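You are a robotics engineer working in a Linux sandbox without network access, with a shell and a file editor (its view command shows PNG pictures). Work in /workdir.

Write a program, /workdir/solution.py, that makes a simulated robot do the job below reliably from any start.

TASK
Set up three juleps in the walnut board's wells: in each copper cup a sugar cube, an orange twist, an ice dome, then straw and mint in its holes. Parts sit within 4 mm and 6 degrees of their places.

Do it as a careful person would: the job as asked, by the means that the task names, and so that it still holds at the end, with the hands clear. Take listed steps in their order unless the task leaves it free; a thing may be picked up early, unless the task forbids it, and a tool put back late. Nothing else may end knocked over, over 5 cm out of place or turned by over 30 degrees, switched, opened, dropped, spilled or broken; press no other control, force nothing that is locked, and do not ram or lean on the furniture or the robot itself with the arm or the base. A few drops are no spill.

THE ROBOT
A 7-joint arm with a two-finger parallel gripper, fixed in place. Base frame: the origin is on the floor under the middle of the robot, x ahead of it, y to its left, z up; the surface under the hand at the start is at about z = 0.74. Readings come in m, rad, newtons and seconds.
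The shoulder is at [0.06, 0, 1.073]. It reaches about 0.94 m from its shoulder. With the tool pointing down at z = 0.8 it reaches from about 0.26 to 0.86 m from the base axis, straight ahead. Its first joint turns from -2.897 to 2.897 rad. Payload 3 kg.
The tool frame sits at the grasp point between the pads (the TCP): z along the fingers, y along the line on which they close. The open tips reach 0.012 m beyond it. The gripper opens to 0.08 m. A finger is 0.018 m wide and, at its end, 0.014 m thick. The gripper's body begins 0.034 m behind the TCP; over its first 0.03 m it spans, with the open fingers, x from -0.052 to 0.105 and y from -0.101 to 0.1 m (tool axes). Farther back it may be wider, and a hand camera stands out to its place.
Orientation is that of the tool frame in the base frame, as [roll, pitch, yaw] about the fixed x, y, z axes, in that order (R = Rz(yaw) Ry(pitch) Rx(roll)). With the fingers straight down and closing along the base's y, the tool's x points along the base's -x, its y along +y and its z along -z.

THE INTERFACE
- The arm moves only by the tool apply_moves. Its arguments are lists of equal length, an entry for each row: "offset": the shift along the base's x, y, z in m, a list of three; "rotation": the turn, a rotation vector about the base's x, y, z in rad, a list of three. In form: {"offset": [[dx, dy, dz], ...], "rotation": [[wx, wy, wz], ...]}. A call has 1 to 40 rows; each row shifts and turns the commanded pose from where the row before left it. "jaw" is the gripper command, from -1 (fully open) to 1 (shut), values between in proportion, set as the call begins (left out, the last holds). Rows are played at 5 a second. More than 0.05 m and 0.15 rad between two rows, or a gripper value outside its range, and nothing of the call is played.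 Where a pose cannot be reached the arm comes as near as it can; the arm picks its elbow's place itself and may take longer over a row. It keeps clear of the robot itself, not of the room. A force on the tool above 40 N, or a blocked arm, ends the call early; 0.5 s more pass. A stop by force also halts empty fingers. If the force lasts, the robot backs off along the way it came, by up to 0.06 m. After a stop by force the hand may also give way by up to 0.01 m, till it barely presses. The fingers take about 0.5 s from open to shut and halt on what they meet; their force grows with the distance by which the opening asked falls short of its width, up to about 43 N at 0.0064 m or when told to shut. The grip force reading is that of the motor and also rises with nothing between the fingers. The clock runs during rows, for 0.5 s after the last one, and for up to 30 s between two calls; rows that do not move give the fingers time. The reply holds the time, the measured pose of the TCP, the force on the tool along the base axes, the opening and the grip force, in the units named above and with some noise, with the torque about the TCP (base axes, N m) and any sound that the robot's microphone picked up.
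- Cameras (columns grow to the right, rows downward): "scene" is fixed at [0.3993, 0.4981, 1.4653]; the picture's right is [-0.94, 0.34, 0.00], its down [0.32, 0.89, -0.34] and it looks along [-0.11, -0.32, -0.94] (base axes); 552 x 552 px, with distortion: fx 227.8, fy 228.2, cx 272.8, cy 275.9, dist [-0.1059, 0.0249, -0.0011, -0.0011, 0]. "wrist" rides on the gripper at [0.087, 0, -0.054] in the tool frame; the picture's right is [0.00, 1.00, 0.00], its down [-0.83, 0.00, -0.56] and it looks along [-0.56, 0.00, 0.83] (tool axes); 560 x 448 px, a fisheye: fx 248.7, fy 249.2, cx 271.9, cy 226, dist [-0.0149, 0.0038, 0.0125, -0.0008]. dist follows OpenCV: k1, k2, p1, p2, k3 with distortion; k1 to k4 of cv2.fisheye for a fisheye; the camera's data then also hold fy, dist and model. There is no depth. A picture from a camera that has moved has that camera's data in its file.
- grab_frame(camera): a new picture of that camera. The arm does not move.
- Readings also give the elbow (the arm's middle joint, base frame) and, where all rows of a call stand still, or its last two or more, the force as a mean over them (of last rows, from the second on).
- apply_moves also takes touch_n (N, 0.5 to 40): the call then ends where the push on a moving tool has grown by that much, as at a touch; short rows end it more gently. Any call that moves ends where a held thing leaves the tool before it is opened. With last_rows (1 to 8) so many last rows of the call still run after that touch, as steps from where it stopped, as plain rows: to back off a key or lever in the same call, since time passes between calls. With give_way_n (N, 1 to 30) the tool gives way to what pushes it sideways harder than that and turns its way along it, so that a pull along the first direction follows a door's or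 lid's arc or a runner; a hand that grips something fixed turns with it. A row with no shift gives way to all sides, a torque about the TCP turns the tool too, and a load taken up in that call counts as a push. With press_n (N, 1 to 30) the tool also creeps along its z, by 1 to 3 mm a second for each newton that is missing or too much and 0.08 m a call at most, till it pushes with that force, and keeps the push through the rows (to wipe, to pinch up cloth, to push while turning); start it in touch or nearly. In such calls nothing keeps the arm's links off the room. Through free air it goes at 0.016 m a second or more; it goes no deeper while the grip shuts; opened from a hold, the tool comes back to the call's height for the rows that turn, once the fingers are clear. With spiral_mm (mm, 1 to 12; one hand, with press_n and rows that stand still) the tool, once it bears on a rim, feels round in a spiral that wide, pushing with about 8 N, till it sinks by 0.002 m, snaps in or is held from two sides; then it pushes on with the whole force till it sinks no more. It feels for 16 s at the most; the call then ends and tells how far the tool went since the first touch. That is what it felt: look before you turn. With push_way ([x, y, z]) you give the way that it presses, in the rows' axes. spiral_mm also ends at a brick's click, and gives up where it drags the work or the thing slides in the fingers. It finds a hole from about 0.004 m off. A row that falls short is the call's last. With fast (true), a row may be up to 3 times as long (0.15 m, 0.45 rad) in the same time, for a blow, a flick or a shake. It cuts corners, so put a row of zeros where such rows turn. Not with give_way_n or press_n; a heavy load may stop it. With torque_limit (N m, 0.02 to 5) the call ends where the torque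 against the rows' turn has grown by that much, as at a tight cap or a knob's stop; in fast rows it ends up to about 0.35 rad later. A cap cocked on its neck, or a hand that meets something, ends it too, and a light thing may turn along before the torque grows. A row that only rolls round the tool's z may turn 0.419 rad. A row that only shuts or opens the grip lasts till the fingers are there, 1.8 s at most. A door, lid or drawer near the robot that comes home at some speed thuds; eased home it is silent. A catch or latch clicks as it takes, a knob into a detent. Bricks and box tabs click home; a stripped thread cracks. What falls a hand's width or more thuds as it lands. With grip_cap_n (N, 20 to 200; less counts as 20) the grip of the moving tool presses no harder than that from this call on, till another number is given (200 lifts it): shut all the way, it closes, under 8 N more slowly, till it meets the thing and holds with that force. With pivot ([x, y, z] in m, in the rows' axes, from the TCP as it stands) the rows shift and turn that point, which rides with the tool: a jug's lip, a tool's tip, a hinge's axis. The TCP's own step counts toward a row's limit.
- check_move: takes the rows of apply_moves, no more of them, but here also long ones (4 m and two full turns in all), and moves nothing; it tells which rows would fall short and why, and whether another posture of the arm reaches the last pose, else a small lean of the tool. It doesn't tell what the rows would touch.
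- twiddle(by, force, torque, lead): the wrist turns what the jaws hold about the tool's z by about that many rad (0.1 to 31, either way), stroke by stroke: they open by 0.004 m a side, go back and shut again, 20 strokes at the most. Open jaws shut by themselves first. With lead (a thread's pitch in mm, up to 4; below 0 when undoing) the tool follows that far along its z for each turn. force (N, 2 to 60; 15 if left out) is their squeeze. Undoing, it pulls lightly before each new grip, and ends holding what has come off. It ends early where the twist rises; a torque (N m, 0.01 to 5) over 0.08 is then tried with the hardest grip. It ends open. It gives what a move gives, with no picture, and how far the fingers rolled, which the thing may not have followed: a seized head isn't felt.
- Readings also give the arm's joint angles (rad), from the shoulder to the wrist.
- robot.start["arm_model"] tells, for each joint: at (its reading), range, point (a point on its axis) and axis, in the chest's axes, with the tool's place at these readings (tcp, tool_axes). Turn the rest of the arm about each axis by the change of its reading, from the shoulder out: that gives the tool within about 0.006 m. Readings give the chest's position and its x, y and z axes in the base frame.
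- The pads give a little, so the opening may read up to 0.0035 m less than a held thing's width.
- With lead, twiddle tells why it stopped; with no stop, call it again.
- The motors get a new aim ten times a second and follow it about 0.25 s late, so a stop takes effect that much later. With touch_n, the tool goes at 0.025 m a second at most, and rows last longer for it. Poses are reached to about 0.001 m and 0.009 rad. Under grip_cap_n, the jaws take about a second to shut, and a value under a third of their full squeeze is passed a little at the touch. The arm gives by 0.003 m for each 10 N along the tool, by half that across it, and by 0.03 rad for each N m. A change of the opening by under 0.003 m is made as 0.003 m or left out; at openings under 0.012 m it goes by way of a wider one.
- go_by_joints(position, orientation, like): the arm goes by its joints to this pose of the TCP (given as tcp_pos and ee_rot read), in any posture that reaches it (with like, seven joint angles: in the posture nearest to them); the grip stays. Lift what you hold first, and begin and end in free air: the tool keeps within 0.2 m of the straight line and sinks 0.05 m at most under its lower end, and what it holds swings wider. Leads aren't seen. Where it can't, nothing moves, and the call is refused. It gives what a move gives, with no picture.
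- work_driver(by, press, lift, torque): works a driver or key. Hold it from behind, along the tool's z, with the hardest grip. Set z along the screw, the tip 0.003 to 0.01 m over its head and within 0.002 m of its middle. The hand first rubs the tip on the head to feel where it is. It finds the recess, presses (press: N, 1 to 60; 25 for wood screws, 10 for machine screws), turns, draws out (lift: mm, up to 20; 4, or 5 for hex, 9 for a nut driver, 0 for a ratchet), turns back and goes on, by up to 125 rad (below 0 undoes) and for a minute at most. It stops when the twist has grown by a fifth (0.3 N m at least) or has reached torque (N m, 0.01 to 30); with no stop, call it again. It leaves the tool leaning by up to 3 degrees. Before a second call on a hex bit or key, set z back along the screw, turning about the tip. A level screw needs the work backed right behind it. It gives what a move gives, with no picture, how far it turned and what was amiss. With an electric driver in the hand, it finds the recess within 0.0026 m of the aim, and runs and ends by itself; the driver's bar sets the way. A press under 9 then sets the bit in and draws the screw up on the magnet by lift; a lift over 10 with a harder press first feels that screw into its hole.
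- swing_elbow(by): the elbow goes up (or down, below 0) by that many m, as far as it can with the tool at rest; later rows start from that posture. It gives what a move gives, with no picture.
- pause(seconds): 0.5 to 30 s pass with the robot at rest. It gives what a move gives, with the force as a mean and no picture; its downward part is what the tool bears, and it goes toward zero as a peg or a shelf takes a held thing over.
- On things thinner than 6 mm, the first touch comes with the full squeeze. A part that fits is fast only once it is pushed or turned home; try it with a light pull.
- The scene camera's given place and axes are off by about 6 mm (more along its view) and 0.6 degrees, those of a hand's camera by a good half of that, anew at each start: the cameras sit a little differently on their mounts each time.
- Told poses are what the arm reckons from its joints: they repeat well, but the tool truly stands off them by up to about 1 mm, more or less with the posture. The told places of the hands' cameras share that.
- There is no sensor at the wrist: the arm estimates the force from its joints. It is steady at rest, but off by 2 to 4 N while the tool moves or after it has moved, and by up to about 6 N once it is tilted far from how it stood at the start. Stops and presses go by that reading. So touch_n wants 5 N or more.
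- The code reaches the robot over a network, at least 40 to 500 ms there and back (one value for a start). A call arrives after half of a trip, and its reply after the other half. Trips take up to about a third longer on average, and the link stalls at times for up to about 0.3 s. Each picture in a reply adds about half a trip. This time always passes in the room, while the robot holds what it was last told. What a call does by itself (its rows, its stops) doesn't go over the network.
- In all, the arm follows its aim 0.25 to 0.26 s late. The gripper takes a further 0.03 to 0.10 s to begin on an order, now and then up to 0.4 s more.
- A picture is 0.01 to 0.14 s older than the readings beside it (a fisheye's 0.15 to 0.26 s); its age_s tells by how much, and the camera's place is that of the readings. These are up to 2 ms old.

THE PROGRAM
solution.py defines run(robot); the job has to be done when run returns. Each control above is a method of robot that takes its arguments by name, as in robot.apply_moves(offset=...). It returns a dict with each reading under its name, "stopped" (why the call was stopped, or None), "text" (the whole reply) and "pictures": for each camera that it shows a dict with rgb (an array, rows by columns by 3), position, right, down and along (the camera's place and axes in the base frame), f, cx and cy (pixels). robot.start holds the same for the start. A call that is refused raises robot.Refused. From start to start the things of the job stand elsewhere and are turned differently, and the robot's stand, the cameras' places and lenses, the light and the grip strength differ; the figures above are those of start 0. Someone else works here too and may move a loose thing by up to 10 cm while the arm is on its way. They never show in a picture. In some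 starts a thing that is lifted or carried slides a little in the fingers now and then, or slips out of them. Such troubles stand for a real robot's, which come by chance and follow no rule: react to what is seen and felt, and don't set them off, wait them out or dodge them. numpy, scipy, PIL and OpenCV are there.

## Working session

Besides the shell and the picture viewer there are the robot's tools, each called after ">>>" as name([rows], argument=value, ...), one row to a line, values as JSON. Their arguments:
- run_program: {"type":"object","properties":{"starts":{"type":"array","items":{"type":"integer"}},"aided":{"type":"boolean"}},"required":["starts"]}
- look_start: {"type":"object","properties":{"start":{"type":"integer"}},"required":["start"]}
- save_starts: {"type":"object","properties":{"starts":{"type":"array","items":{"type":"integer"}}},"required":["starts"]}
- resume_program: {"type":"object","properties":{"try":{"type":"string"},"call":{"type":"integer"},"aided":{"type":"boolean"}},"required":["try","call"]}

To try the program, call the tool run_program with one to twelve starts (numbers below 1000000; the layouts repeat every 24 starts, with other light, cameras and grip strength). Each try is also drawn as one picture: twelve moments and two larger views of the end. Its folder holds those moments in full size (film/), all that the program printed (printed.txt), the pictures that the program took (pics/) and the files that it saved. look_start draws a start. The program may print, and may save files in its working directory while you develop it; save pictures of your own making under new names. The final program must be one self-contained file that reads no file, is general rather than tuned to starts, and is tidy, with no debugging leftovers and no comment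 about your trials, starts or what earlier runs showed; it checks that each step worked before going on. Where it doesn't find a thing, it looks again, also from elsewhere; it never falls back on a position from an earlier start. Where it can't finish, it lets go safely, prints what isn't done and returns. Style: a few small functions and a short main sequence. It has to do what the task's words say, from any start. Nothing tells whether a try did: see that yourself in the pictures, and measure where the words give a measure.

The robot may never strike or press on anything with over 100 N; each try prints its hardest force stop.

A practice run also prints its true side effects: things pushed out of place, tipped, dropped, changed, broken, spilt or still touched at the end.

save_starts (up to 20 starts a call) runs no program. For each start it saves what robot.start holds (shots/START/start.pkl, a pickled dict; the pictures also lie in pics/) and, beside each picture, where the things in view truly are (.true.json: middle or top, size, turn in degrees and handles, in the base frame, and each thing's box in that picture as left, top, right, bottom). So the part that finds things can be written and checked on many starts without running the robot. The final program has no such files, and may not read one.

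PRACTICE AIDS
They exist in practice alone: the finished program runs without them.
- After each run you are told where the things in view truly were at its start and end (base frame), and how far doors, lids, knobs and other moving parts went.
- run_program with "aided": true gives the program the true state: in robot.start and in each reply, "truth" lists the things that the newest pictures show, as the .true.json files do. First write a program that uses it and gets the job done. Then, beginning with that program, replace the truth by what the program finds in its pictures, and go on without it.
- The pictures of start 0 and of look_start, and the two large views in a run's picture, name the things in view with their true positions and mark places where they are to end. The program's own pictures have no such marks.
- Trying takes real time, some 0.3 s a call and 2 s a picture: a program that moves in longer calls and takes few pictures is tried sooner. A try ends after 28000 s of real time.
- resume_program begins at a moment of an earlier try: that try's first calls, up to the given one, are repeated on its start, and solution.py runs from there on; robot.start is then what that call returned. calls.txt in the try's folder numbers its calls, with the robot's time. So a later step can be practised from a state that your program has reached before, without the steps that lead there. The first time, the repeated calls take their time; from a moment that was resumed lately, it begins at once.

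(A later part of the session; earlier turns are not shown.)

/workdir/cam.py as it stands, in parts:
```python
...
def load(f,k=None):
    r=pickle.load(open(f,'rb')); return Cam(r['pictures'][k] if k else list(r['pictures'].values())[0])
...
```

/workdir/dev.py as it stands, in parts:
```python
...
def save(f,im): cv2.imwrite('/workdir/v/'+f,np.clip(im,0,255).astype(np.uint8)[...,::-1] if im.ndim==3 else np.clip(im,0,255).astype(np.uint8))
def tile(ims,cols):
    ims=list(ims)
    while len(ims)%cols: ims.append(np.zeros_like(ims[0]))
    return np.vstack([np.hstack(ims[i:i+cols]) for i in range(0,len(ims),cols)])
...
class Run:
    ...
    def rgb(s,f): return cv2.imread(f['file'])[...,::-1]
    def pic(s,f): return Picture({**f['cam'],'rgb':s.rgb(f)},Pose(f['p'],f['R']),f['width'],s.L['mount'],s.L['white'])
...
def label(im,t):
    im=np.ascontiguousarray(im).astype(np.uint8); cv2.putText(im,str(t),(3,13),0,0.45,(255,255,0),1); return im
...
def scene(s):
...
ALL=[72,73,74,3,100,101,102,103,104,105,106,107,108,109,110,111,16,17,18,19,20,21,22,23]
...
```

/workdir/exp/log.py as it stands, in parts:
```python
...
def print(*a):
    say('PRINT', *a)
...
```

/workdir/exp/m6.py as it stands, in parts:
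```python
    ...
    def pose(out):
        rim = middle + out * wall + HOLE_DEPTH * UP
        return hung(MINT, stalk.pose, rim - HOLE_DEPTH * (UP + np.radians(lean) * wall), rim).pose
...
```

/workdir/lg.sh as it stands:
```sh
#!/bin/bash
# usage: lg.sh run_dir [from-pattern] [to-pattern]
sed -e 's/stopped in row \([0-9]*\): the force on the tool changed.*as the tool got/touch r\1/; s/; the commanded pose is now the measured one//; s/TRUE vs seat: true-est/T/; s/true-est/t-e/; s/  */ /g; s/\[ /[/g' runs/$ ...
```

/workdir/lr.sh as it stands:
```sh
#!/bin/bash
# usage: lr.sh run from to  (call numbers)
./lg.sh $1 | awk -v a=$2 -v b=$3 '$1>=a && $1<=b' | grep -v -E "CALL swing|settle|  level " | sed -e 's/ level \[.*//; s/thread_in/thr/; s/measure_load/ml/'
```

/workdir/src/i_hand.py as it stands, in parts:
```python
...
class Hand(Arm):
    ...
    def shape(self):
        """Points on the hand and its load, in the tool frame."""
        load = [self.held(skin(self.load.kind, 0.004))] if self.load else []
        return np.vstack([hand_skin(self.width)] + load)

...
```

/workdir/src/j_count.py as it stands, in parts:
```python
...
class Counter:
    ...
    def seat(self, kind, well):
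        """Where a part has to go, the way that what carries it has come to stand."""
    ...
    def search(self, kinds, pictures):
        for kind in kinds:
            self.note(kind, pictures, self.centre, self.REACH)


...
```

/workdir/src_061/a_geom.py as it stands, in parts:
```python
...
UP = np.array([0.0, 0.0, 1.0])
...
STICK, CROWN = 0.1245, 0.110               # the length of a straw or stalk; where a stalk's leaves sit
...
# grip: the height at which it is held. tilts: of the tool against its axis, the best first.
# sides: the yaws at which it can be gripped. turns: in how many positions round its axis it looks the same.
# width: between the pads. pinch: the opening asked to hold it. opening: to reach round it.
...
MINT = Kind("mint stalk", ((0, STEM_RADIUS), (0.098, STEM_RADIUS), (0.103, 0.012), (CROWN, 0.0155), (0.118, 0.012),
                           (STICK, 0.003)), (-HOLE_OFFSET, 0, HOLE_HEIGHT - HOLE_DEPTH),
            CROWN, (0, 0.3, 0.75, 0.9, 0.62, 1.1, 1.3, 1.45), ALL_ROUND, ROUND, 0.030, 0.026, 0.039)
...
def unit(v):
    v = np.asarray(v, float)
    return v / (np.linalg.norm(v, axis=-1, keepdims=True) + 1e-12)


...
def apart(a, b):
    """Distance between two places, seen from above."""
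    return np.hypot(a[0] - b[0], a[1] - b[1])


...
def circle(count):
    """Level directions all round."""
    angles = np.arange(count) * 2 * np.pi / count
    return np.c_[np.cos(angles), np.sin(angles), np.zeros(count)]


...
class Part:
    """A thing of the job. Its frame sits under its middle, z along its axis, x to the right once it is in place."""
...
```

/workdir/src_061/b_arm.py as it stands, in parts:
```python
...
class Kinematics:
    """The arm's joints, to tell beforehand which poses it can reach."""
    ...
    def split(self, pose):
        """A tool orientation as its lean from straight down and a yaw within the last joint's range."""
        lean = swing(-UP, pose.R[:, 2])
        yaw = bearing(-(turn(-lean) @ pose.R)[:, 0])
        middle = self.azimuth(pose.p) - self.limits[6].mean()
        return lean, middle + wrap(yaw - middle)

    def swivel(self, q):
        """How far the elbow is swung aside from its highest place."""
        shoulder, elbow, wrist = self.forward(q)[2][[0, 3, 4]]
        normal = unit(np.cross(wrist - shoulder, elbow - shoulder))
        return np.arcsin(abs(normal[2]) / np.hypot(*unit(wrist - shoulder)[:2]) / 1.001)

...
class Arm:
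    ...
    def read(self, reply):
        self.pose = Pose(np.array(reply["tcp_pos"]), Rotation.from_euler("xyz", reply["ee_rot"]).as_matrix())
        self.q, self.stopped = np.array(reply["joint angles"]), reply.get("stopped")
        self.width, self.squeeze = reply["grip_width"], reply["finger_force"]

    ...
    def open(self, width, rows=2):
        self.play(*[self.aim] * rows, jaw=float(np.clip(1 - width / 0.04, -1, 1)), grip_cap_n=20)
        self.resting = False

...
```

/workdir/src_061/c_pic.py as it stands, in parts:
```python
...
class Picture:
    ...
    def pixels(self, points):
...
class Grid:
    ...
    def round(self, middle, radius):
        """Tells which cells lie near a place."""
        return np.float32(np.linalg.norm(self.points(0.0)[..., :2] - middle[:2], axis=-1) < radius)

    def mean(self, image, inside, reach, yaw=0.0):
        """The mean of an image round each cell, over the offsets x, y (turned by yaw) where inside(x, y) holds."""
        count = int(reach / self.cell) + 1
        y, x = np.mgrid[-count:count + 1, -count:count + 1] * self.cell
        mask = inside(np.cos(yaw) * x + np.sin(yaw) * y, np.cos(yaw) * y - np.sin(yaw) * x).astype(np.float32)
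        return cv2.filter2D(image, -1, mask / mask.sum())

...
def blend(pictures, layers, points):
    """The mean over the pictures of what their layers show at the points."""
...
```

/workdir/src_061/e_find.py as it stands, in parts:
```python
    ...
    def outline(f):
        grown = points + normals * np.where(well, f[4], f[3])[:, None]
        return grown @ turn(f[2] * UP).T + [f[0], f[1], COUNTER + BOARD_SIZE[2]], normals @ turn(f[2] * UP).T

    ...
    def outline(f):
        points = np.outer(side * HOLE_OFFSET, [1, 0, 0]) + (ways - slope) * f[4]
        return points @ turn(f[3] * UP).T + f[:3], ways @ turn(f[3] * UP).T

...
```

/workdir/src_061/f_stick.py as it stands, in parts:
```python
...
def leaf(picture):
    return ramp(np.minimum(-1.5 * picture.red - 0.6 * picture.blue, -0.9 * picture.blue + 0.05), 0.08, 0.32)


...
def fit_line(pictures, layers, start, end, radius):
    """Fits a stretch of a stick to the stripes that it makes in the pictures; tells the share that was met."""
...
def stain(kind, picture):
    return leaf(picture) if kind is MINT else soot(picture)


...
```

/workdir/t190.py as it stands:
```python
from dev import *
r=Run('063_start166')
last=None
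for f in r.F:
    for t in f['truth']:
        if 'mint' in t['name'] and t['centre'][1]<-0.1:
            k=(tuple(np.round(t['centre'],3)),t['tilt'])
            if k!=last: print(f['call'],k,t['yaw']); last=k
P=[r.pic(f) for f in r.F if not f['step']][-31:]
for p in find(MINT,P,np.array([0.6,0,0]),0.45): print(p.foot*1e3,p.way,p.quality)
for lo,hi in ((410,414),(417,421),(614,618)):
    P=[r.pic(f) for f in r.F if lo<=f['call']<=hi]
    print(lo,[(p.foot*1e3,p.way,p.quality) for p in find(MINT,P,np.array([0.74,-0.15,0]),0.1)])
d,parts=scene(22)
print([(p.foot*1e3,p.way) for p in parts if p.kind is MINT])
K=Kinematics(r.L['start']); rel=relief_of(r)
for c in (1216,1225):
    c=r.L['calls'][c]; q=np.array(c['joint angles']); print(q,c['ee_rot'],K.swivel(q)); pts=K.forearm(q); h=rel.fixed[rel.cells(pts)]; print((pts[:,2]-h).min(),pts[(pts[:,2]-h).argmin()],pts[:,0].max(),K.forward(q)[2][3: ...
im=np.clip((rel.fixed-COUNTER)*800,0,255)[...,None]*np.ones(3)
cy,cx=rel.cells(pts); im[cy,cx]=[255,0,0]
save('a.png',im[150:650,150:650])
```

```bash
cd /workdir; cat > t193.py <<'E'
from dev import *
import re
for d in sorted(glob.glob('runs/0[4-6]*_start*')):
    if not os.path.exists(d+'/log.txt'): continue
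    L=open(d+'/log.txt').read().split('\n')
    step=None; held=None; cube=None; first=None
    for i,l in enumerate(L):
        w=l.split()
        if len(w)<3: continue
        if w[2]=='FIT': step=' '.join(w[3:]); held=None; first=None
        if step and 'twist' in step:
            m=re.search(r'held (\S+) off \[(.*?)\] tilt (\d+)/\S+ yaw (\S+)',l)
            if m and m.group(1) in('drop_in',): held=([float(x) for x in m.group(2).split()],m.group(3),m.group(4))
            m=re.search(r'see sugar cube.*err \[(.*?)\]',l)
            if m: cube=m.group(1)
            m=re.search(r'see orange twist q (\S+).*tilt (\d+) err \[(.*?)\] (\S+)',l)
            if m and held:
                print(d[5:],step[-1],held,'tilt',m.group(2),'q',m.group(1),'err',m.group(3),m.group(4),'cube',cube); held=None
E
python3 t193.py > /tmp/tw.txt; wc -l /tmp/tw.txt; grep -v "tilt [012] " /tmp/tw.txt; echo; awk '{print}' /tmp/tw.txt | grep -E "^0(55|59|63)" | cut -c1-120 | awk -F'[][,]' '$2<-1.9||$2>1.9'
```

```text
127 /tmp/tw.txt
055_start107 2 ([3.8, -0.1, -0.6], '4', '0') tilt 60 q 0.68 err  2.3 -2.4 -5.9 cube  1.  -0.3
055_start119 0 ([-1.2, -0.4, -1.0], '11', '-1') tilt 43 q 0.79 err 1.4 2.1 -5.3 cube -2.3  0.8
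055_start73 0 ([-1.0, 0.4, -0.2], '0', '-0') tilt 60 q 0.74 err -0.2 -4.7 -3.6 cube -1.1 -2.9
059_start144 2 ([-1.1, -0.6, -0.4], '1', '0') tilt 60 q 0.77 err -1.5 -3.  1.7 cube -0.5 -0.5
059_start145 0 ([-0.9, -0.7, -0.2], '1', '0') tilt 60 q 0.81 err -1.6  0.5 -2.6 cube -2.  -0.3
059_start148 1 ([-0.9, -0.2, -0.5], '1', '-1') tilt 60 q 0.86 err 1.2 0.2 -1.5 cube 0.2 0.5
059_start150 2 ([-1.0, 0.3, 0.7], '0', '0') tilt 60 q 0.92 err -4.7 -4.8 0.7 cube -0.2 -2.1
059_start154 1 ([-1.6, -0.1, 0.4], '0', '0') tilt 73 q 0.78 err  3.6 -3.3 -7.9 cube -0.2 -1.8
063_start157 0 ([-2.7, -0.0, -0.0], '1', '-0') tilt 60 q 0.91 err -1.4 -6.4 2.4 cube -0.4 -3.8

055_start101 2 ([-2.0, -0.6, 0.1], '0', '-1') tilt 0 q 0.80 err  0.3 -0.7 -0.3 cube -1.4 -0. 
055_start101 1 ([2.5, -0.1, -0.2], '0', '-1') tilt 0 q 0.82 err  0.1 -1.9 -1.0 cube -0.6  0.1
055_start101 0 ([-2.4, -0.0, -0.5], '0', '-1') tilt 0 q 0.87 err -0.1 -0.5 0.7 cube -0.3  0.6
055_start107 2 ([3.8, -0.1, -0.6], '4', '0') tilt 60 q 0.68 err  2.3 -2.4 -5.9 cube  1.  -0.3
055_start107 1 ([2.6, -0.3, -0.2], '0', '-0') tilt 0 q 0.85 err  0.8 -1.1 0.5 cube -0.2  0.2
055_start108 1 ([2.8, 0.3, -0.2], '0', '-0') tilt 0 q 0.91 err  0.3 -0.  0.0 cube -0.6  2.3
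055_start142 1 ([2.7, -0.2, -0.0], '1', '0') tilt 0 q 1.04 err 1.4 0.1 -0.2 cube -1.3  0.3
055_start142 0 ([2.4, 0.3, -0.6], '1', '1') tilt 0 q 1.08 err  1.8 -0.2 -4.6 cube 0.3 1.1
055_start21 0 ([2.1, -0.9, -0.5], '0', '-1') tilt 0 q 1.06 err  1.8 -0.7 -3.6 cube -0.5  1.3
055_start74 2 ([-2.0, -0.2, 0.1], '0', '0') tilt 0 q 0.72 err  0.  -0.3 0.2 cube -0.9  0.7
055_start74 0 ([3.1, 0.0, -0.5], '1', '0') tilt 0 q 0.77 err 0.6 0.  -4.1 cube -0.7  1. 
055_start75 2 ([-2.4, 0.4, 0.1], '1', '0') tilt 0 q 0.95 err  1.  -0.8 -0.9 cube -0.2 -1.7
059_start146 1 ([-2.1, -0.3, 0.3], '1', '-0') tilt 0 q 1.00 err -0.1  0.3 -0.4 cube -0.9  0.7
059_start146 0 ([2.4, 0.5, -0.2], '0', '-0') tilt 0 q 1.09 err 0.9 0.4 -1.7 cube -0.2  1.1
059_start150 1 ([3.5, -0.4, -0.5], '0', '-0') tilt 0 q 1.03 err  1.8 -0.8 -3.6 cube -0.3 -0. 
059_start151 2 ([-2.6, 0.1, -0.1], '0', '-0') tilt 0 q 1.06 err 0.2 0.8 -0.4 cube -0.1  2.3
059_start151 0 ([-2.2, -0.1, -0.4], '0', '0') tilt 0 q 1.05 err -0.6 -2.6 -0.9 cube  0.2 -2.4
059_start153 2 ([-2.5, -1.2, 0.6], '0', '-1') tilt 0 q 0.93 err -0.3  0.6 -1.1 cube -0.8  1.4
059_start153 1 ([-2.4, -0.9, -0.3], '1', '1') tilt 0 q 0.95 err -0.1 -0.7 0.5 cube -1.3  1. 
059_start153 0 ([-2.9, 0.3, -0.3], '0', '-0') tilt 0 q 0.93 err -0.2 -2.5 -1.1 cube -0.5  1.1
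059_start154 2 ([2.5, 0.1, -0.5], '1', '-0') tilt 0 q 1.00 err  0.2 -0.8 1.9 cube  0.9 -0.5
063_start157 0 ([-2.7, -0.0, -0.0], '1', '-0') tilt 60 q 0.91 err -1.4 -6.4 2.4 cube -0.4 -3.8
063_start160 2 ([3.5, 0.0, 0.3], '0', '0') tilt 0 q 1.02 err  0.9 -1.2 -0.9 cube -2.5 -0.5
063_start160 1 ([3.6, 0.5, 0.4], '0', '0') tilt 0 q 0.95 err  0.7 -1.  -1.6 cube -0.5 -0.5
063_start160 0 ([-3.2, -0.9, -0.0], '0', '-0') tilt 0 q 1.01 err  0.9 -0.9 -1.3 cube  0.2 -0.3
063_start162 2 ([-2.1, 0.5, -0.4], '3', '1') tilt 0 q 0.92 err  0.5 -1.5 -0.5 cube  0.9 -1.7
063_start163 1 ([2.0, 0.1, 0.0], '0', '-0') tilt 0 q 0.87 err -0.4 -1.6 -0.9 cube  1. -0.
063_start165 2 ([-2.2, -0.2, -0.5], '1', '0') tilt 0 q 0.92 err  0.9 -1.9 0.0 cube -1.5 -2. 
063_start167 1 ([2.5, -0.3, -0.1], '0', '-1') tilt 0 q 1.05 err  0.9 -0.3 -1.0 cube  0.8 -0.1
```

```bash
cd /workdir; for d in runs/063_start*; do echo $d $(grep END $d/log.txt) $(stat -c %y $d/pics/000_wrist.png | cut -c12-19) $(stat -c %y $d/log.pkl | cut -c12-19); done; sed -n 1,187p src/a_geom.py | grep -n -E "^[A-Z_, ]+ = |Kind\(" | head -60
```

```text
runs/063_start156 1409 2367.0 END real 2401 00:00:00 20:05:32
runs/063_start157 2119 3322.1 END real 3496 00:00:00 20:23:47
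runs/063_start158 1471 2113.9 END real 2334 00:00:00 20:04:25
runs/063_start159 1280 2209.2 END real 2246 00:00:00 20:02:46
runs/063_start160 1782 2760.1 END real 2888 00:00:00 20:13:28
runs/063_start161 1702 2807.5 END real 2858 00:00:00 20:13:20
runs/063_start162 1413 2196.4 END real 2340 00:00:00 20:04:42
runs/063_start163 1497 2233.2 END real 2390 00:00:00 20:05:30
runs/063_start164 1471 2104.0 END real 2253 00:00:00 20:02:53
runs/063_start165 1725 3206.3 END real 3370 00:00:00 20:21:30
runs/063_start166 1418 2112.9 END real 2305 00:00:00 20:04:07
runs/063_start167 1474 2368.7 END real 2465 00:00:00 20:06:33
17:UP = np.array([0.0, 0.0, 1.0])
18:TOOL_DOWN = np.diag([-1.0, 1.0, -1.0])
19:LENS = np.array([0.087, 0.0, -0.054])      # the hand camera's nominal place in the tool frame
20:PAD = (0.009, 0.0092, 0.0094)              # a finger pad's half width, thickness and reach beyond the TCP
21:FINGERTIP = 0.012
23:COUNTER = 0.74
24:FLOOR = 0.004                              # the thickness of a cup's floor, of the dish and of the ice pan
25:BOARD_SIZE = (0.135, 0.0475, 0.022)        # half length, half width, height
26:WELL_PITCH, WELL_RADIUS, WELL_DEPTH = 0.088, 0.0264, 0.010
27:CUP_HEIGHT, CUP_MOUTH, CUP_FOOT, CUP_INSIDE = 0.095, 0.0282, 0.0251, 0.022
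28:HOLE_HEIGHT, HOLE_DEPTH, HOLE_OFFSET, HOLE_RADIUS = 0.078, 0.056, 0.0125, 0.0041
29:HOLE_PLAY = 0.0027                         # of a stalk, from the middle of a dome's hole to each of its four walls
30:CUBE_SIDE, TWIST_TOP = 0.015, 0.0115
31:STICK, CROWN = 0.1245, 0.110               # the length of a straw or stalk; where a stalk's leaves sit
32:STRAW_RADIUS, STEM_RADIUS = 0.0035, 0.0022
33:BLOCK_DEPTH = 0.03                         # of the holes in which straws and stalks are stored
34:POKE_HEIGHT = 0.0028                       # of a stalk's tip over a cup's floor while it nudges
41:ROUND = 24
42:ALL_ROUND = tuple(np.arange(ROUND) * 2 * np.pi / ROUND)
43:BOARD = Kind("walnut board", None, None, None, None, None, 2, None, None, None)
44:CUP = Kind("copper cup", ((0, 0.026), (CUP_HEIGHT, 0.030)), (0, 0, BOARD_SIZE[2] - WELL_DEPTH),
46:CUBE = Kind("sugar cube", ((0, 0.0105), (CUBE_SIDE, 0.0105)), (0, -0.009, FLOOR),
48:TWIST = Kind("orange twist", ((0, 0.012), (0.014, 0.012)), (0, 0.0095, FLOOR),
50:DOME = Kind("ice dome", ((0, 0.023), (0.05, 0.026), (0.052, 0.029), (0.066, 0.026), (0.076, 0.016), (0.08, 0.003)),
52:STRAW = Kind("straw", ((0, STRAW_RADIUS), (STICK, STRAW_RADIUS)), (HOLE_OFFSET, 0, HOLE_HEIGHT - HOLE_DEPTH),
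54:MINT = Kind("mint stalk", ((0, STEM_RADIUS), (0.098, STEM_RADIUS), (0.103, 0.012), (CROWN, 0.0155), (0.118, 0.012),
57:KINDS = (BOARD, CUP, CUBE, TWIST, DOME, STRAW, MINT)
```

```bash
cd /workdir; ./lr.sh 063_start166 400 432; ./lr.sh 063_start166 600 660; ./lr.sh 063_start166 1200 1240; python3 t190.py
```

```text
407  see sugar cube q 1.07 t-e [0.1 -0. -0.5] yaw -0 tilt 0 err [-0.9 -0.1] 0.0 lens [2.4 3.2 150.1]
407  FIT sugar cube 0
407  plan [671.3 -136.9 751.1] 6.2 tilt 0.00
407  choose [742.7 -158.5 815.7] 0.3 [-0. -0. 1.]
421  about [array([503.8, -23.4, 748.9]), array([763.3, 76.7, 749. ]), array([749.9, -161.9, 794.6])]
421  PRINT trouble: the mint stalk isn't where it was
421  plan [671.3 -136.9 751.1] 5.7 tilt 0.20
428  close t-e [0.1 -0.1 -0.4] yaw -0 tilt 0
604  about [array([505.6, -21.8, 749.2]), array([763.3, 76.7, 749. ]), array([742.6, -158.4, 815.5])]
604  PRINT trouble: the mint stalk isn't where it was
604  plan [670. -181.3 751. ] inf
604  choose [742.6 -158.4 815.5] 0.3 [0. 0. 1.]
618  about [array([505.6, -21.8, 749.2]), array([763.3, 76.7, 749. ])]
618  PRINT trouble: the mint stalk isn't where it was
618  plan [670. -181.3 751. ] 2.5 tilt 0.00
625  close t-e [-0.4 -2.7 0. ] yaw -1 tilt 0
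627  STOP fetch stopped in row 9: the force on the tool passed its limit at 44 N (the readings are from after the stop) [-1.9, 0.4, 0.5] [0.6773, -0.1842, 0.8316]
627  PRINT trouble: the arm met something on its way
627  FIT again orange twist 0
627  plan [672.4 -180.3 751. ] 2.6 tilt 0.00
634  close t-e [0.1 -2.5 0. ] yaw -1 tilt 0
638  CALL go_by_joints time_s: 900.3 tcp_pos: [0.5114, -0.1328, 1.0899] ee_rot: [-3.14, -0.005, -1.464] contact_force: [-0.
638  UNWIND
639  PRINT trouble: the arm couldn't get to a place
639  plan [671.9 -180.5 751. ] 2.6 tilt 0.00
643  CALL go_by_joints time_s: 912.6 tcp_pos: [0.5118, -0.1291, 1.0903] ee_rot: [-3.138, -0.15, -1.466] contact_force: [-1.
643  UNWIND
649  close t-e [0.1 -2.3 0. ] yaw -1 tilt 0
651  STOP fetch stopped in row 10: the force on the tool passed its limit at 56 N (the readings are from after the stop) [-1.5, 0.9, 2.4] [0.6792, -0.1826, 0.8181]
651  PRINT trouble: the arm met something on its way
651  FIT ice dome 2
651  plan [680.5 12.9 783.6] 0.0 tilt 0.00
651  plan [678.7 188.9 783.7] 0.0 tilt 0.00
651  plan [679.6 100.9 783.7] 0.0 tilt 0.00
653  STOP fetch/look_closely stopped in row 2: the force on the tool passed its limit at 40 N (the readings are from after the stop) [-6.0, 0.3, 11.4] [0.679, -0.183, 0.8
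653  PRINT trouble: the arm met something on its way
653  FIT ice dome 1
653  plan [680.5 12.9 783.6] 0.1 tilt 0.00
653  plan [678.7 188.9 783.7] 0.1 tilt 0.00
653  plan [679.6 100.9 783.7] 0.1 tilt 0.00
660  close t-e [-1.2 87.2 0. ] yaw 1 tilt 0
1208  inspect mint stalk 2 T [1.2 -1.2 -0.2] yaw -1 tilt 3 | seen foot [-1.9 -0.3 -0. ] mid [0.9 -0.1 -0.1] yaw -5.4 tilt 2.6 q 1.00
1208  FIT mint stalk 1
1208  plan [763.3 76.7 749. ] inf
1208  choose [763.3 76.7 749. ] 2.8 [-0. 0. 6.5]
1215  close t-e [-0.3 0.4 -0.7] yaw -1 tilt 83
1217  STOP lay_out/fetch stopped in row 8: the arm was blocked (forearm on something outside) [-2.2, -0.4, 0.0] [0.7504, 0.0622, 0.888]
1217  PRINT trouble: the arm met something on its way
1217  FIT mint stalk 0
1217  plan [762.3 77.6 749.7] inf
1217  choose [762.3 77.6 749.7] 2.3 [-0. -0. 1.]
1224  close t-e [-0.3 0.2 -0.1] yaw -1 tilt 83
1226  STOP lay_out/fetch stopped in row 11: the arm was blocked (forearm on something outside) [-1.9, -1.1, -0.2] [0.7642, 0.0516, 0.8476]
1226  PRINT trouble: the arm met something on its way
1226  FIT again mint stalk 2
1231  CALL go_by_joints time_s: 1787.9 tcp_pos: [0.5147, 0.1193, 1.0899] ee_rot: [3.14, 0.299, 2.185] contact_force: [-0.4,
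1231  UNWIND
1239  inspect mint stalk 2 T [-3.8 -0.2 -0.2] yaw 6 tilt 8 | seen foot [2.3 4.8 -0. ] mid [-4.1 -0.2 -0.6] yaw -5.6 tilt 7.5 q 1.00
1239  choose [513.8 118.7 880.7] 0.0 [-0. 0. 4.]
1329 ((np.float64(0.395), np.float64(-0.166), np.float64(0.75)), 83) 102.0
1354 ((np.float64(0.395), np.float64(-0.166), np.float64(0.799)), 83) 103.0
[521.09  35.97 741.29] [-0.28 -0.95  0.12] 0.8060876805691305
[732.89 130.36 741.07] [ 0.49 -0.86  0.13] 0.7899863933530061
[ 742.98 -157.46  751.64] [-0.   -0.02  1.  ] 0.48666422002298515
410 []
417 [(array([ 746.31, -159.23,  732.67]), array([ 0.06, -0.04,  1.  ]), np.float64(0.43456165373710676))]
614 []
[(array([520.74,  37.01, 741.62]), array([-0.28, -0.95,  0.12])), (array([731.82, 131.45, 741.23]), array([ 0.49, -0.86,  0.12])), (array([ 742.48, -157.5 ,  748.56]), array([ 0.  , -0.02,  1.  ]))]
[ 0.83  0.73 -0.76  2.01 -0.13  0.08 -2.15] [-3.128, -0.671, -0.539] 0.4759270196329278
0.9036657587982356 [0.54 0.16 0.9 ] 0.6336548396438578 [[0.27 0.15 1.27]
 [0.57 0.08 1.02]
 [0.57 0.08 1.02]
 [0.7  0.09 0.97]]
[ 0.81  0.89 -0.79  1.95 -0.28 -0.03 -1.93] [-3.14, -0.752, -0.529] 0.5964478617201282
0.8496282171229335 [0.55 0.13 0.85] 0.6481168589319658 [[0.3  0.16 1.23]
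 [0.58 0.06 0.98]
 [0.58 0.06 0.98]
 [0.71 0.09 0.92]]
```

```bash
cd /workdir; cat > t194.py <<'E'
from dev import *
r=Run('063_start166')
ims=[]
foot=np.array([0.7425,-0.1575,0.746])
for f in r.F:
    if 408<=f['call']<=421:
        p=r.pic(f); im=r.rgb(f).copy()
        px=p.pixels(foot+np.outer([0,0.03,0.06,0.09,0.11],UP))
        c=px[2].astype(int)
        im=cv2.resize(im,None,fx=3,fy=3,interpolation=cv2.INTER_CUBIC)
        for q in px: cv2.circle(im,tuple(int(v) for v in (q+0.5)*3),2,(255,0,0),-1)
        x0,y0=np.clip(c*3-200,0,[im.shape[1]-400,im.shape[0]-400])
        ims.append(label(im[y0:y0+400,x0:x0+400],'%d %s'%(f['call'],np.round((p.place-foot)*1e3))))
save('a.png',tile(ims,3))
for s in ALL:
    d,parts=scene(s)
    st=[p for p in parts if p.kind is MINT and p.way[2]>0.5]
    if st: print(s%24,[(p.foot*1e3,p.way) for p in st])
E
python3 t194.py
```

```text
6 [(array([853.33, -74.43, 747.77]), array([0.18, 0.22, 0.96]))]
13 [(array([622.9 , 482.06, 743.73]), array([ 0.01, -0.01,  1.  ]))]
22 [(array([ 742.48, -157.5 ,  748.56]), array([ 0.  , -0.02,  1.  ]))]
```

View /workdir/v/a.png

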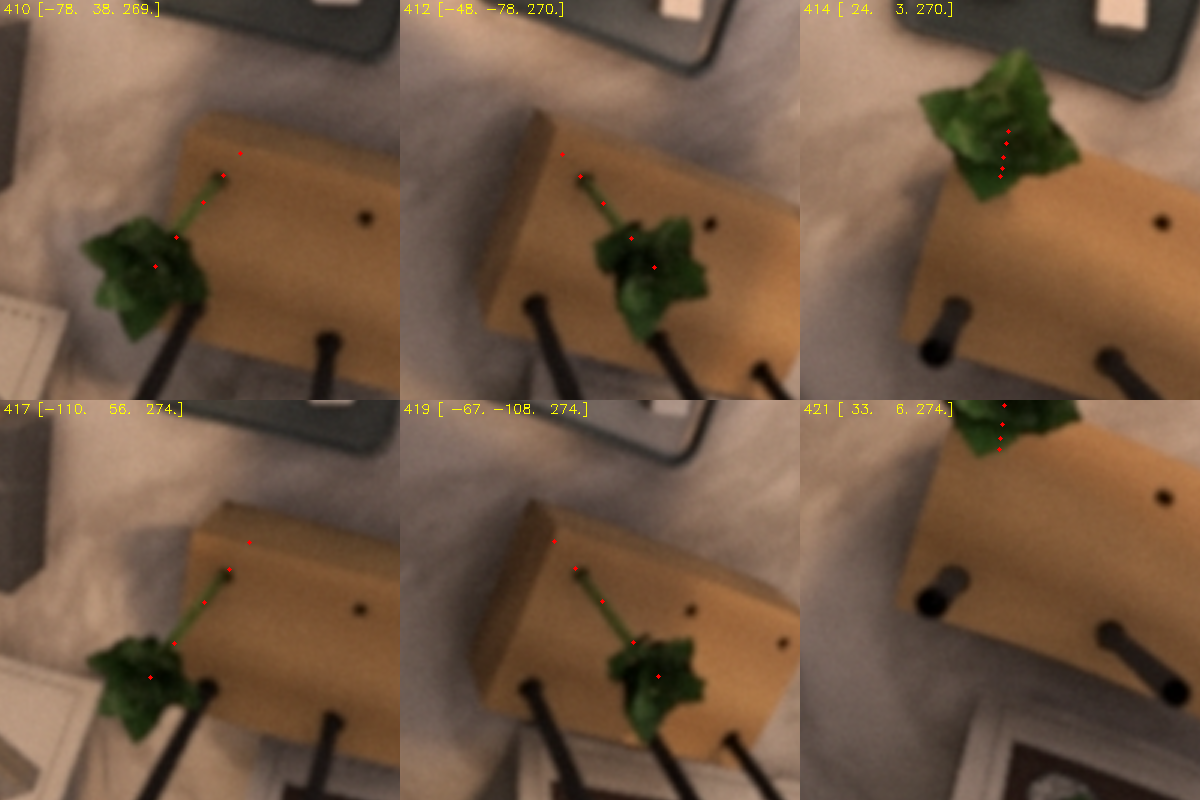

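```bash
cd /workdir; cat > t195.py <<'E'
from dev import *
def fit_planted2(kind, pictures, seat, depth):
    layers = [stain(kind, picture) for picture in pictures]
    rises = np.linspace(0.006, 0.034 if kind is MINT else 0.062, 8)[:, None]
    trials = np.stack(np.meshgrid(*[np.linspace(-1, 1, count) for count in (7, 7, 1, 13, 13, 1)]), -1).reshape(-1, 1, 6)
    lines = seat + depth * UP + trials[..., :3] * [0.0045, 0.0045, 0] + rises * (UP + trials[..., 3:] * [0.16, 0.16, 0])
    line = lines[blend(pictures, [cv2.GaussianBlur(layer, (0, 0), 2) for layer in layers], lines).mean(1).argmax()]
    low, high, share = fit_line(pictures, layers, line[0], line[-1], kind.outline[0][1])
    way = unit(high - low)
    return Part(kind, low + way * (seat[2] - low[2]) / way[2], way=way, quality=share)
ims=[]
for d in sorted(glob.glob('runs/0[4-6]*_start*')):
    s=int(d.split('start')[1])
    if s%24 not in (6,13,22) or not os.path.exists(d+'/log.pkl'): continue
    r=Run(d[5:]); _,parts=scene({6:102,13:109,22:22}[s%24]); st=[p for p in parts if p.kind is MINT and p.way[2]>0.5][0]
    G=[f for f in r.F if f['tag'].endswith('look_closely') and apart(r.pic(f).place,st.middle)<0.13] if 0 else [f for f in r.F if f['tag'].endswith('look_closely')]
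    for k in range(0,len(G)-2,3):
        if np.mean([apart(np.array(f['cam']['position']),st.middle) for f in G[k:k+3]])>0.11: continue
        if abs(G[k]['cam']['position'][2]-st.middle[2]-0.2)>0.015: continue
        P=[r.pic(f) for f in G[k:k+3]]
        T=[t for f in G[k:k+3] for t in f['truth'] if 'mint' in t['name'] and apart(t['centre'],st.middle)<0.03]
        out=[]
        for depth in (0.056,0.034):
            p=fit_planted2(MINT,P,st.pose(depth*UP)-depth*UP,depth); out.append('%.2f %s %s'%(p.quality,np.round(p.pose(CROWN*UP)*1e3,1),p.way[:2]))
        print(d[5:],G[k]['call'],*out,T and (T[0]['centre']*1e3,T[0]['tilt']),sep=' | ')
        if len(ims)<12:
            for p in P[:2]:
                c=p.pixels(st.pose(0.06*UP)).astype(int); L=np.hstack([np.pad(x,((60,60),(60,60),(0,0)))[c[1]:c[1]+120,c[0]:c[0]+120] for x in (r.rgb(G[k+P.index(p)]),np.dstack([leaf(p)*255]*3))])
                ims.append(label(cv2.resize(np.float32(L),None,fx=2,fy=2),d[5:]))
save('a.png',tile(ims,3))
E
python3 t195.py
```

```text
043_start109 | 1312 | 0.74 [624.5 484.4 853.4] [0.03 0.07] | 0.93 [623.8 481.  853.7] [ 0.02 -0.01] | []
043_start109 | 1501 | 0.84 [624.3 480.5 853.7] [ 0.02 -0.01] | 0.97 [624.1 480.4 853.7] [ 0.01 -0.01] | []
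043_start109 | 1523 | 0.86 [624.  481.3 853.7] [ 0.01 -0.  ] | 0.98 [624.3 480.  853.7] [ 0.02 -0.02] | []
047_start142 | 455 | 0.85 [ 743.5 -158.9  858.5] [ 0.03 -0.01] | 0.96 [ 743.1 -159.3  858.5] [ 0.01 -0.02] | []
047_start142 | 610 | 0.00 [ 729.7 -154.5  856.2] [-0.16  0.13] | 0.00 [ 726.3 -174.2  855.8] [-0.16 -0.16] | []
047_start142 | 667 | 0.00 [ 729.8 -171.1  855.8] [-0.16 -0.16] | 0.00 [ 726.3 -174.2  855.8] [-0.16 -0.16] | []
050_start109 | 701 | 0.62 [628.  482.8 853. ] [0.11 0.04] | 0.93 [624.2 480.6 853.7] [ 0.02 -0.01] | []Traceback (most recent call last):
  File "/workdir/t195.py", line 25, in <module>
    print(d[5:],G[k]['call'],*out,T and (T[0]['centre']*1e3,T[0]['tilt']),sep=' | ')
                                         ~~~~~~~~~~~~~~^~~~
TypeError: can't multiply sequence by non-int of type 'float'
```

View /workdir/v/a.png

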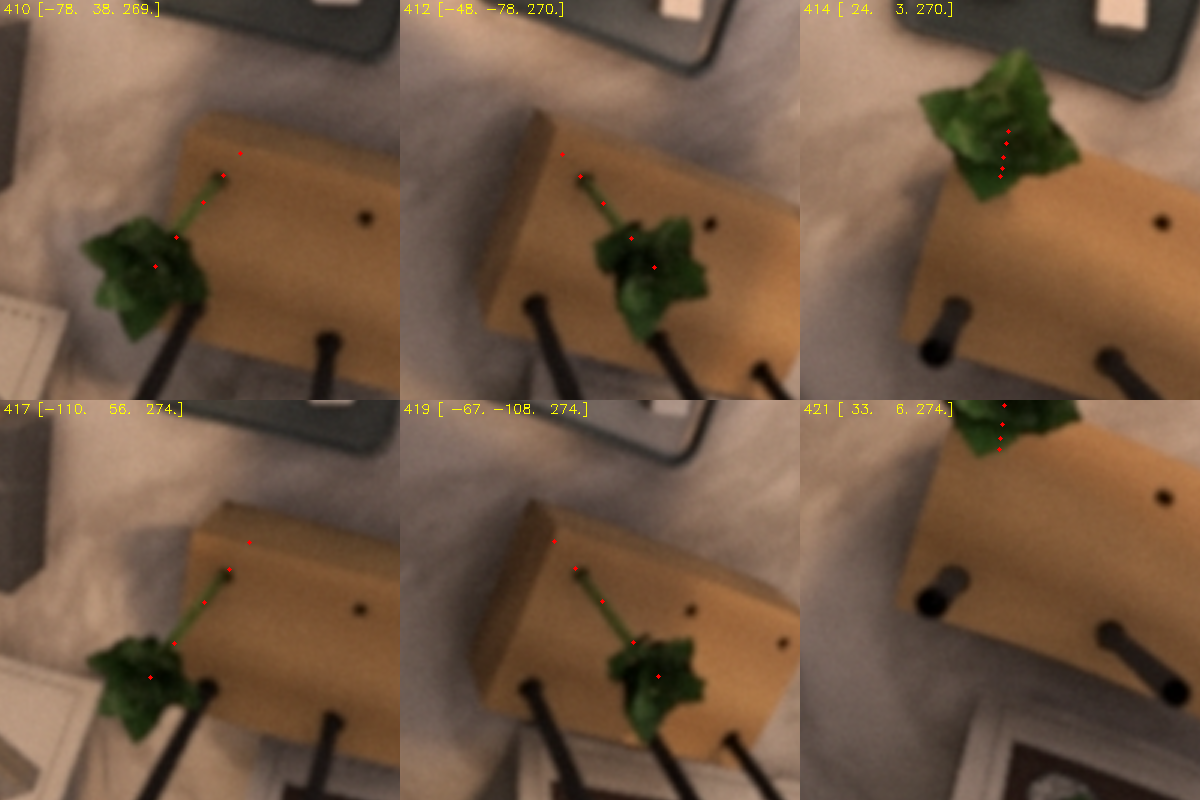

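```bash
cd /workdir; sed -i "s/T\[0\]\['centre'\]\*1e3/np.array(T[0]['centre'])*1e3/" t195.py; python3 t195.py | tail -n +7; grep -n "mint stalk" -i runs/059_start150/log.txt | head -0; ./lg.sh 059_start150 | grep -E "FIT mint|choose|plan|RAK|rak|PRINT|laid" | awk '$1>1000' | head -30
```

```text
050_start109 | 701 | 0.62 [628.  482.8 853. ] [0.11 0.04] | 0.93 [624.2 480.6 853.7] [ 0.02 -0.01] | []
051_start118 | 630 | 0.68 [ 738.8 -156.2  857.9] [-0.09  0.06] | 0.92 [ 743.6 -159.2  858.5] [ 0.02 -0.02] | (array([ 742., -159.,  808.]), 1)
051_start118 | 1033 | 0.00 [ 738.6 -145.6  856.2] [-0.13  0.16] | 0.00 [ 726.3 -141.8  855.8] [-0.16  0.16] | []
051_start118 | 1111 | 0.00 [ 729.7 -169.7  856.2] [-0.16 -0.13] | 0.00 [ 726.3 -171.2  855.8] [-0.16 -0.16] | []
051_start118 | 1170 | 0.00 [ 729.6 -152.7  856.8] [-0.16  0.08] | 0.00 [ 726.3 -150.8  855.8] [-0.16  0.16] | []
053_start109 | 301 | 0.78 [623.  479.4 853.6] [-0.01 -0.04] | 0.94 [624.2 481.  853.7] [ 0.02 -0.  ] | []
055_start142 | 455 | 0.75 [ 739.  -157.1  858. ] [-0.09  0.04] | 0.93 [ 742.2 -159.8  858.5] [-0.01 -0.02] | []
055_start142 | 964 | 0.00 [ 736.6 -158.4  858.5] [-0.03  0.03] | 0.00 [ 726.2 -166.3  856.2] [-0.16 -0.13] | []
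055_start142 | 1034 | 0.00 [ 729.8 -171.1  855.8] [-0.16 -0.16] | 0.00 [ 726.3 -174.2  855.8] [-0.16 -0.16] | []
055_start142 | 1087 | 0.00 [ 729.6 -161.2  857.1] [-0.16 -0.03] | 0.00 [ 726.3 -149.3  855.8] [-0.16  0.16] | []
059_start150 | 1415 | 0.51 [871.7 -49.3 850.5] [0.16 0.25] | 0.90 [873.4 -50.8 851.8] [0.19 0.21] | (array([863., -62., 800.]), 17)
063_start157 | 316 | 0.46 [625.7 482.8 853.4] [0.07 0.03] | 0.87 [623.5 480.3 853.7] [ 0.02 -0.02] | []
063_start157 | 339 | 0.73 [624.2 481.5 853.7] [ 0.03 -0.01] | 0.88 [623.9 481.8 853.7] [ 0.02 -0.01] | []
063_start157 | 379 | 0.93 [621.9 475.4 853.6] [ 0.01 -0.06] | 0.98 [621.6 475.3 853.6] [-0.   -0.06] | []
063_start157 | 1431 | 0.00 [636.2 468.8 851. ] [ 0.16 -0.16] | 0.00 [607.  465.5 851. ] [-0.16 -0.16] | []
063_start157 | 1551 | 0.00 [633.4 494.2 851.4] [0.13 0.16] | 0.00 [632.  497.9 851. ] [0.16 0.16] | []
063_start157 | 1677 | 0.00 [610.8 468.8 851. ] [-0.16 -0.16] | 0.00 [607.  465.5 851. ] [-0.16 -0.16] | []
063_start166 | 410 | 0.78 [ 740.2 -157.5  858.4] [-0.05  0.02] | 0.94 [ 742.6 -159.2  858.5] [ 0.   -0.02] | []
063_start166 | 607 | 0.78 [ 739.5 -156.2  858. ] [-0.08  0.05] | 0.95 [ 743.  -159.3  858.5] [ 0.01 -0.02] | []
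063_start166 | 761 | 0.03 [ 754.2 -170.2  855.9] [ 0.15 -0.15] | 0.00 [ 758.3 -174.   855.9] [ 0.15 -0.15] | []
063_start166 | 1023 | 0.46 [ 752.6 -169.1  858.3] [-0.04 -0.06] | 0.60 [ 757.4 -158.   856.7] [0.09 0.16] | []
1081  plan [740.8 35.5 808.2] 0.0 tilt 0.00
1081  plan [742.2 -14.4 808.2] 0.0 tilt 0.00
1142  plan [742.2 -14.4 808.2] 0.0 tilt 0.00
1199  FIT mint stalk 2
1199  choose [469.6 51.1 748.9] 0.1 [-0. 0. 1.]
1199  choose [790.2 44.9 757.2] 1.8 [-5. -0. 6.5]
1199  plan [469.6 51.1 748.9] 2.4 tilt 1.10
1199  plan [863.6 -61.3 802.6] 3.6 tilt 0.75
1199  plan [790.2 44.9 757.2] inf
1251  choose [357.6 179.8 881.1] 2.2 [-2.9 -0. 4.9]
1285  FIT mint stalk 1
1285  plan [863.6 -61.3 802.6] 3.6 tilt 0.75
1285  plan [790.2 44.9 757.2] inf
1285  choose [863.6 -61.3 802.6] 1.8 [0. 0. 10.]
1285  choose [790.2 44.9 757.2] 1.8 [-5. -0. 6.5]
1335  laid out
1335  plan [863.6 -61.3 802.6] 3.6 tilt 0.75
1335  plan [345.4 408.9 749.1] 0.7 tilt 0.75
1379  choose [446.8 183.5 880.8] 0.2 [0. -0. 4.]
1412  FIT mint stalk 0
1412  plan [863.6 -61.3 802.6] 3.6 tilt 0.75
1412  choose [863.6 -61.3 802.6] 1.8 [0. 0. 10.]
1449  laid out
1449  plan [375.8 -119.9 749.3] 0.7 tilt 0.75
```

```bash
cd /workdir; cat > t196.py <<'E'
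from dev import *
r=Run('063_start166'); K=Kinematics(r.L['start'])
for i in list(range(1206,1227))+list(range(1290,1330)):
    c=r.L['calls'][i]
    if c['joint angles'] and c['name']!='grab_frame': print(i+1,c['name'][:6],c['tag'][-28:],np.round(np.array(c['tcp_pos'])*1e3),np.round(c['ee_rot'],2),np.array(c['joint angles']),'%.2f'%K.swivel(np.array(c['joint angles'])))
import collections
A=[]
for d in sorted(glob.glob('runs/063_start*')+glob.glob('runs/059_start*')):
    L=pickle.load(open(d+'/log.pkl','rb')); K=Kinematics(L['start']); C=[c for c in L['calls'] if c['joint angles']]
    for i,c in enumerate(C[:-12]):
        if c['name']=='swing_elbow':
            s=[K.swivel(np.array(x['joint angles'])) for x in C[i-1:i+12]]; A.append((s[0],s[1],max(s[2:6]),c['joint angles'][5]))
A=np.array(A); print(len(A),np.percentile(A,[10,50,90,99,100],axis=0))
E
python3 t196.py | cut -c1-150; grep -h "blocked" runs/05[1-9]_start*/log.txt runs/06*_start*/log.txt | cut -c1-200
```

```text
1207 apply_ inspect [519. 121. 989.] [-3.14  0.3   0.61] [ 0.53  0.04 -0.24  2.2  -0.09  1.19 -3.42] 0.01
1209 apply_ lay_out/fetch/look_closely [519. 121. 989.] [-3.14  0.3   0.61] [ 0.53  0.04 -0.24  2.2  -0.09  1.19 -3.42] 0.01
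1210 apply_ lay_out/fetch/look_closely [723.  32. 883.] [ 3.14 -0.15 -0.53] [ 0.41  0.56 -0.37  1.87  0.17  0.63 -2.65] 0.19
1212 apply_ lay_out/fetch/look_closely [783. 136. 883.] [ 3.14 -0.15 -0.53] [ 0.45  0.76 -0.31  1.5   0.15  0.8  -2.48] 0.21
1214 apply_ lay_out/fetch/look_closely [675. 129. 882.] [ 3.14 -0.15 -0.53] [ 0.58  0.48 -0.36  2.01  0.1   0.58 -2.44] 0.16
1216 apply_ lay_out/fetch [675. 129. 882.] [ 3.14 -0.15 -0.53] [ 0.58  0.48 -0.36  2.01  0.1   0.58 -2.44] 0.16
1217 apply_ lay_out/fetch [750.  62. 888.] [-3.13 -0.67 -0.54] [ 0.83  0.73 -0.76  2.01 -0.13  0.08 -2.15] 0.48
1218 apply_ lay_out/fetch/look_closely [751.  62. 888.] [-3.13 -0.67 -0.54] [ 0.83  0.73 -0.76  2.01 -0.13  0.08 -2.15] 0.48
1219 apply_ lay_out/fetch/look_closely [722.  31. 882.] [-3.14 -0.15 -0.53] [ 0.31  0.55 -0.26  1.87  0.09  0.62 -2.59] 0.14
1221 apply_ lay_out/fetch/look_closely [782. 135. 882.] [-3.14 -0.15 -0.53] [ 0.4   0.75 -0.25  1.51  0.09  0.79 -2.45] 0.17
1223 apply_ lay_out/fetch/look_closely [674. 128. 882.] [-3.14 -0.15 -0.53] [ 0.47  0.46 -0.26  2.01  0.02  0.58 -2.38] 0.11
1225 apply_ lay_out/fetch [674. 128. 882.] [-3.14 -0.15 -0.53] [ 0.47  0.46 -0.26  2.01  0.02  0.58 -2.38] 0.11
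1226 apply_ lay_out/fetch [764.  52. 848.] [-3.14 -0.75 -0.53] [ 0.81  0.89 -0.79  1.95 -0.28 -0.03 -1.93] 0.60
1227 apply_ inspect [764.  52. 848.] [-3.14 -0.76 -0.53] [ 0.81  0.89 -0.8   1.95 -0.28 -0.04 -1.93] 0.60
1291 apply_ lay_out/fetch [674. 128. 882.] [-3.14 -0.15 -0.52] [ 0.17  0.45  0.04  2.01 -0.22  0.58 -2.23] 0.02
1292 apply_ lay_out/fetch [761.  50. 784.] [-3.14 -0.75 -0.53] [ 0.68  0.98 -0.73  1.8  -0.96 -0.03 -1.28] 0.60
1293 apply_ lay_out/fetch/unwind [ 529.   34. 1089.] [-3.14 -0.75 -0.53] [ 0.58 -0.48 -0.42  2.62 -1.2   0.67 -1.59] 0.22
1294 go_by_ lay_out/fetch/unwind [ 529.   34. 1090.] [-3.14 -0.75 -0.53] [ 0.09 -0.44  0.02  2.65 -0.98  0.5  -1.72] 0.01
1295 apply_ lay_out/fetch [761.  50. 785.] [-3.14 -0.75 -0.53] [ 0.21  0.81 -0.18  1.72 -1.59  0.3  -0.99] 0.13
1297 apply_ lay_out/fetch/take [784.  36. 755.] [-3.14 -0.75 -0.53] [ 0.18  0.93 -0.17  1.59 -1.57  0.28 -1.02] 0.14
1298 apply_ fetch/take/grip/pinch_leaves [784.  36. 755.] [-3.14 -0.75 -0.53] [ 0.18  0.93 -0.17  1.59 -1.57  0.28 -1.02] 0.14
1299 apply_ fetch/take/grip/pinch_leaves [784.  36. 755.] [-3.14 -0.75 -0.53] [ 0.18  0.93 -0.17  1.59 -1.57  0.28 -1.02] 0.14
1300 apply_ fetch/take/grip/pinch_leaves [784.  36. 755.] [-3.14 -0.75 -0.53] [ 0.18  0.93 -0.17  1.59 -1.57  0.28 -1.02] 0.14
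1301 apply_ fetch/take/grip/pinch_leaves [784.  36. 755.] [-3.14 -0.75 -0.53] [ 0.18  0.93 -0.17  1.59 -1.57  0.28 -1.02] 0.14
1302 apply_ fetch/take/grip/pinch_leaves [784.  36. 755.] [-3.14 -0.75 -0.53] [ 0.18  0.93 -0.17  1.59 -1.57  0.28 -1.02] 0.14
1303 apply_ fetch/take/grip/pinch_leaves [784.  36. 755.] [-3.14 -0.75 -0.53] [ 0.18  0.93 -0.17  1.59 -1.57  0.28 -1.02] 0.14
1304 apply_ fetch/take/grip/pinch_leaves [784.  36. 755.] [-3.14 -0.75 -0.53] [ 0.18  0.93 -0.17  1.59 -1.57  0.28 -1.02] 0.14
1305 apply_ fetch/take/grip/pinch_leaves [784.  36. 755.] [-3.14 -0.75 -0.53] [ 0.18  0.93 -0.17  1.59 -1.57  0.28 -1.02] 0.14
1306 apply_ fetch/take/grip/pinch_leaves [784.  36. 755.] [-3.14 -0.75 -0.53] [ 0.18  0.93 -0.17  1.59 -1.57  0.28 -1.02] 0.14
1307 apply_ fetch/take/grip/pinch_leaves [784.  36. 755.] [-3.14 -0.75 -0.53] [ 0.18  0.93 -0.17  1.59 -1.57  0.28 -1.02] 0.14
1308 apply_ fetch/take/grip/pinch_leaves [784.  36. 755.] [-3.14 -0.75 -0.53] [ 0.18  0.93 -0.17  1.59 -1.57  0.28 -1.02] 0.14
1309 apply_ fetch/take/grip/pinch_leaves [784.  36. 755.] [-3.14 -0.75 -0.53] [ 0.18  0.93 -0.17  1.59 -1.57  0.28 -1.02] 0.14
1310 apply_ ay_out/fetch/take/grip/frame [784.  36. 755.] [-3.14 -0.75 -0.53] [ 0.18  0.93 -0.17  1.59 -1.57  0.28 -1.02] 0.14
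1312 apply_ lay_out/fetch [785.  37. 805.] [ 3.14 -0.74 -0.52] [ 0.16  0.81 -0.14  1.67 -1.47  0.3  -1.16] 0.10
1313 apply_ lay_out/fetch/frame [785.  37. 806.] [-3.14 -0.74 -0.52] [ 0.16  0.81 -0.14  1.67 -1.47  0.3  -1.16] 0.10
1315 apply_ lay_out/set_down [ 456. -145.  815.] [ 2.56 -0.28  1.5 ] [-2.38  1.72  1.12  2.67 -2.05  0.88  2.07] 1.41
1316 apply_ lay_out/set_down/unwind [ 467. -150.  884.] [ 2.55 -0.28  1.51] [-2.37  1.72  1.33  2.71 -1.87  0.96  2.07] 1.41
1317 apply_ lay_out/set_down/unwind [ 465. -152.  933.] [ 2.56 -0.28  1.52] [-2.37  1.72  1.49  2.72 -1.72  1.03  2.07] 1.42
1318 apply_ lay_out/set_down/unwind [ 464. -153.  934.] [ 2.56 -0.28  1.52] [-2.37  1.72  1.49  2.73 -1.72  1.03  2.07] 1.42
1319 apply_ lay_out/set_down/unwind [ 464. -153.  934.] [ 2.56 -0.28  1.52] [-2.37  1.72  1.49  2.73 -1.72  1.03  2.07] 1.42
1320 apply_ lay_out/set_down/unwind [ 463. -155.  960.] [ 2.55 -0.28  1.52] [-2.37  1.71  1.57  2.73 -1.65  1.05  2.07] 1.42
1321 apply_ lay_out/set_down/unwind [ 464. -154. 1010.] [ 2.55 -0.28  1.52] [-2.38  1.43  1.73  2.72 -1.38  0.86  2.06] 1.42
1322 go_by_ lay_out/set_down/unwind [ 497. -174. 1090.] [ 2.64 -0.43  1.28] [-0.48 -0.41  0.02  2.58  0.81  0.67  0.93] 0.01
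1323 apply_ lay_out/set_down [ 440. -151.  810.] [ 2.64 -0.43  1.27] [-0.3   0.2  -0.11  2.64  1.97  0.5  -0.33] 0.02
1324 apply_ lay_out/set_down [ 440. -151.  770.] [ 2.64 -0.43  1.27] [-0.3   0.35 -0.12  2.58  2.09  0.55 -0.46] 0.04
1325 apply_ lay_out/set_down [ 440. -151.  770.] [ 2.64 -0.43  1.27] [-0.3   0.35 -0.12  2.59  2.09  0.55 -0.46] 0.04
1326 apply_ lay_out/set_down [ 440. -151.  770.] [ 2.64 -0.43  1.27] [-0.3   0.35 -0.12  2.59  2.09  0.55 -0.46] 0.04
1327 apply_ lay_out/set_down [ 417. -160.  802.] [ 2.64 -0.43  1.27] [-0.33  0.21 -0.14  2.68  1.97  0.53 -0.39] 0.03
1328 apply_ lay_out [ 458. -205.  916.] [ 3.14 -0.15  1.16] [-0.51 -0.02 -0.    2.55  0.26  0.64  1.27] 0.00
1330 apply_ lay_out [ 337. -153.  917.] [ 3.14 -0.15  1.16] [-0.53 -0.41 -0.02  2.96  0.24  0.64  1.24] 0.01
288 [[0.16 0.08 0.08 0.36]
 [0.25 0.17 0.19 0.81]
 [0.41 0.26 0.31 1.15]
 [0.56 0.34 0.47 1.52]
 [0.61 0.44 0.47 1.68]]
1379 1859.0 STOP lay_out/fetch stopped in row 8: the arm was blocked (forearm on something outside); the commanded pose is now the measured one [-3.5, -0.1, -1.9] [0.7404, 0.0703, 0.8867]
1388 1871.5 STOP lay_out/fetch stopped in row 8: the arm was blocked (forearm on something outside); the commanded pose is now the measured one [-1.9, 1.2, 0.1] [0.7409, 0.0686, 0.8812]
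1141 1620.9 STOP lay_out/set_down/unwind stopped in row 2: the arm was blocked (arm near the robot's body); the commanded pose is now the measured one [1.1, -0.4, -1.6] [0.4046, -0.0593, 0.8113]
1217 1755.8 STOP lay_out/fetch stopped in row 8: the arm was blocked (forearm on something outside); the commanded pose is now the measured one [-2.2, -0.4, 0.0] [0.7504, 0.0622, 0.888]
1226 1770.0 STOP lay_out/fetch stopped in row 11: the arm was blocked (forearm on something outside); the commanded pose is now the measured one [-1.9, -1.1, -0.2] [0.7642, 0.0516, 0.8476]
1283 1881.2 STOP lay_out/fetch stopped in row 8: the arm was blocked (forearm on something outside); the commanded pose is now the measured one [-1.1, -1.3, 0.2] [0.7527, 0.0615, 0.8917]
```

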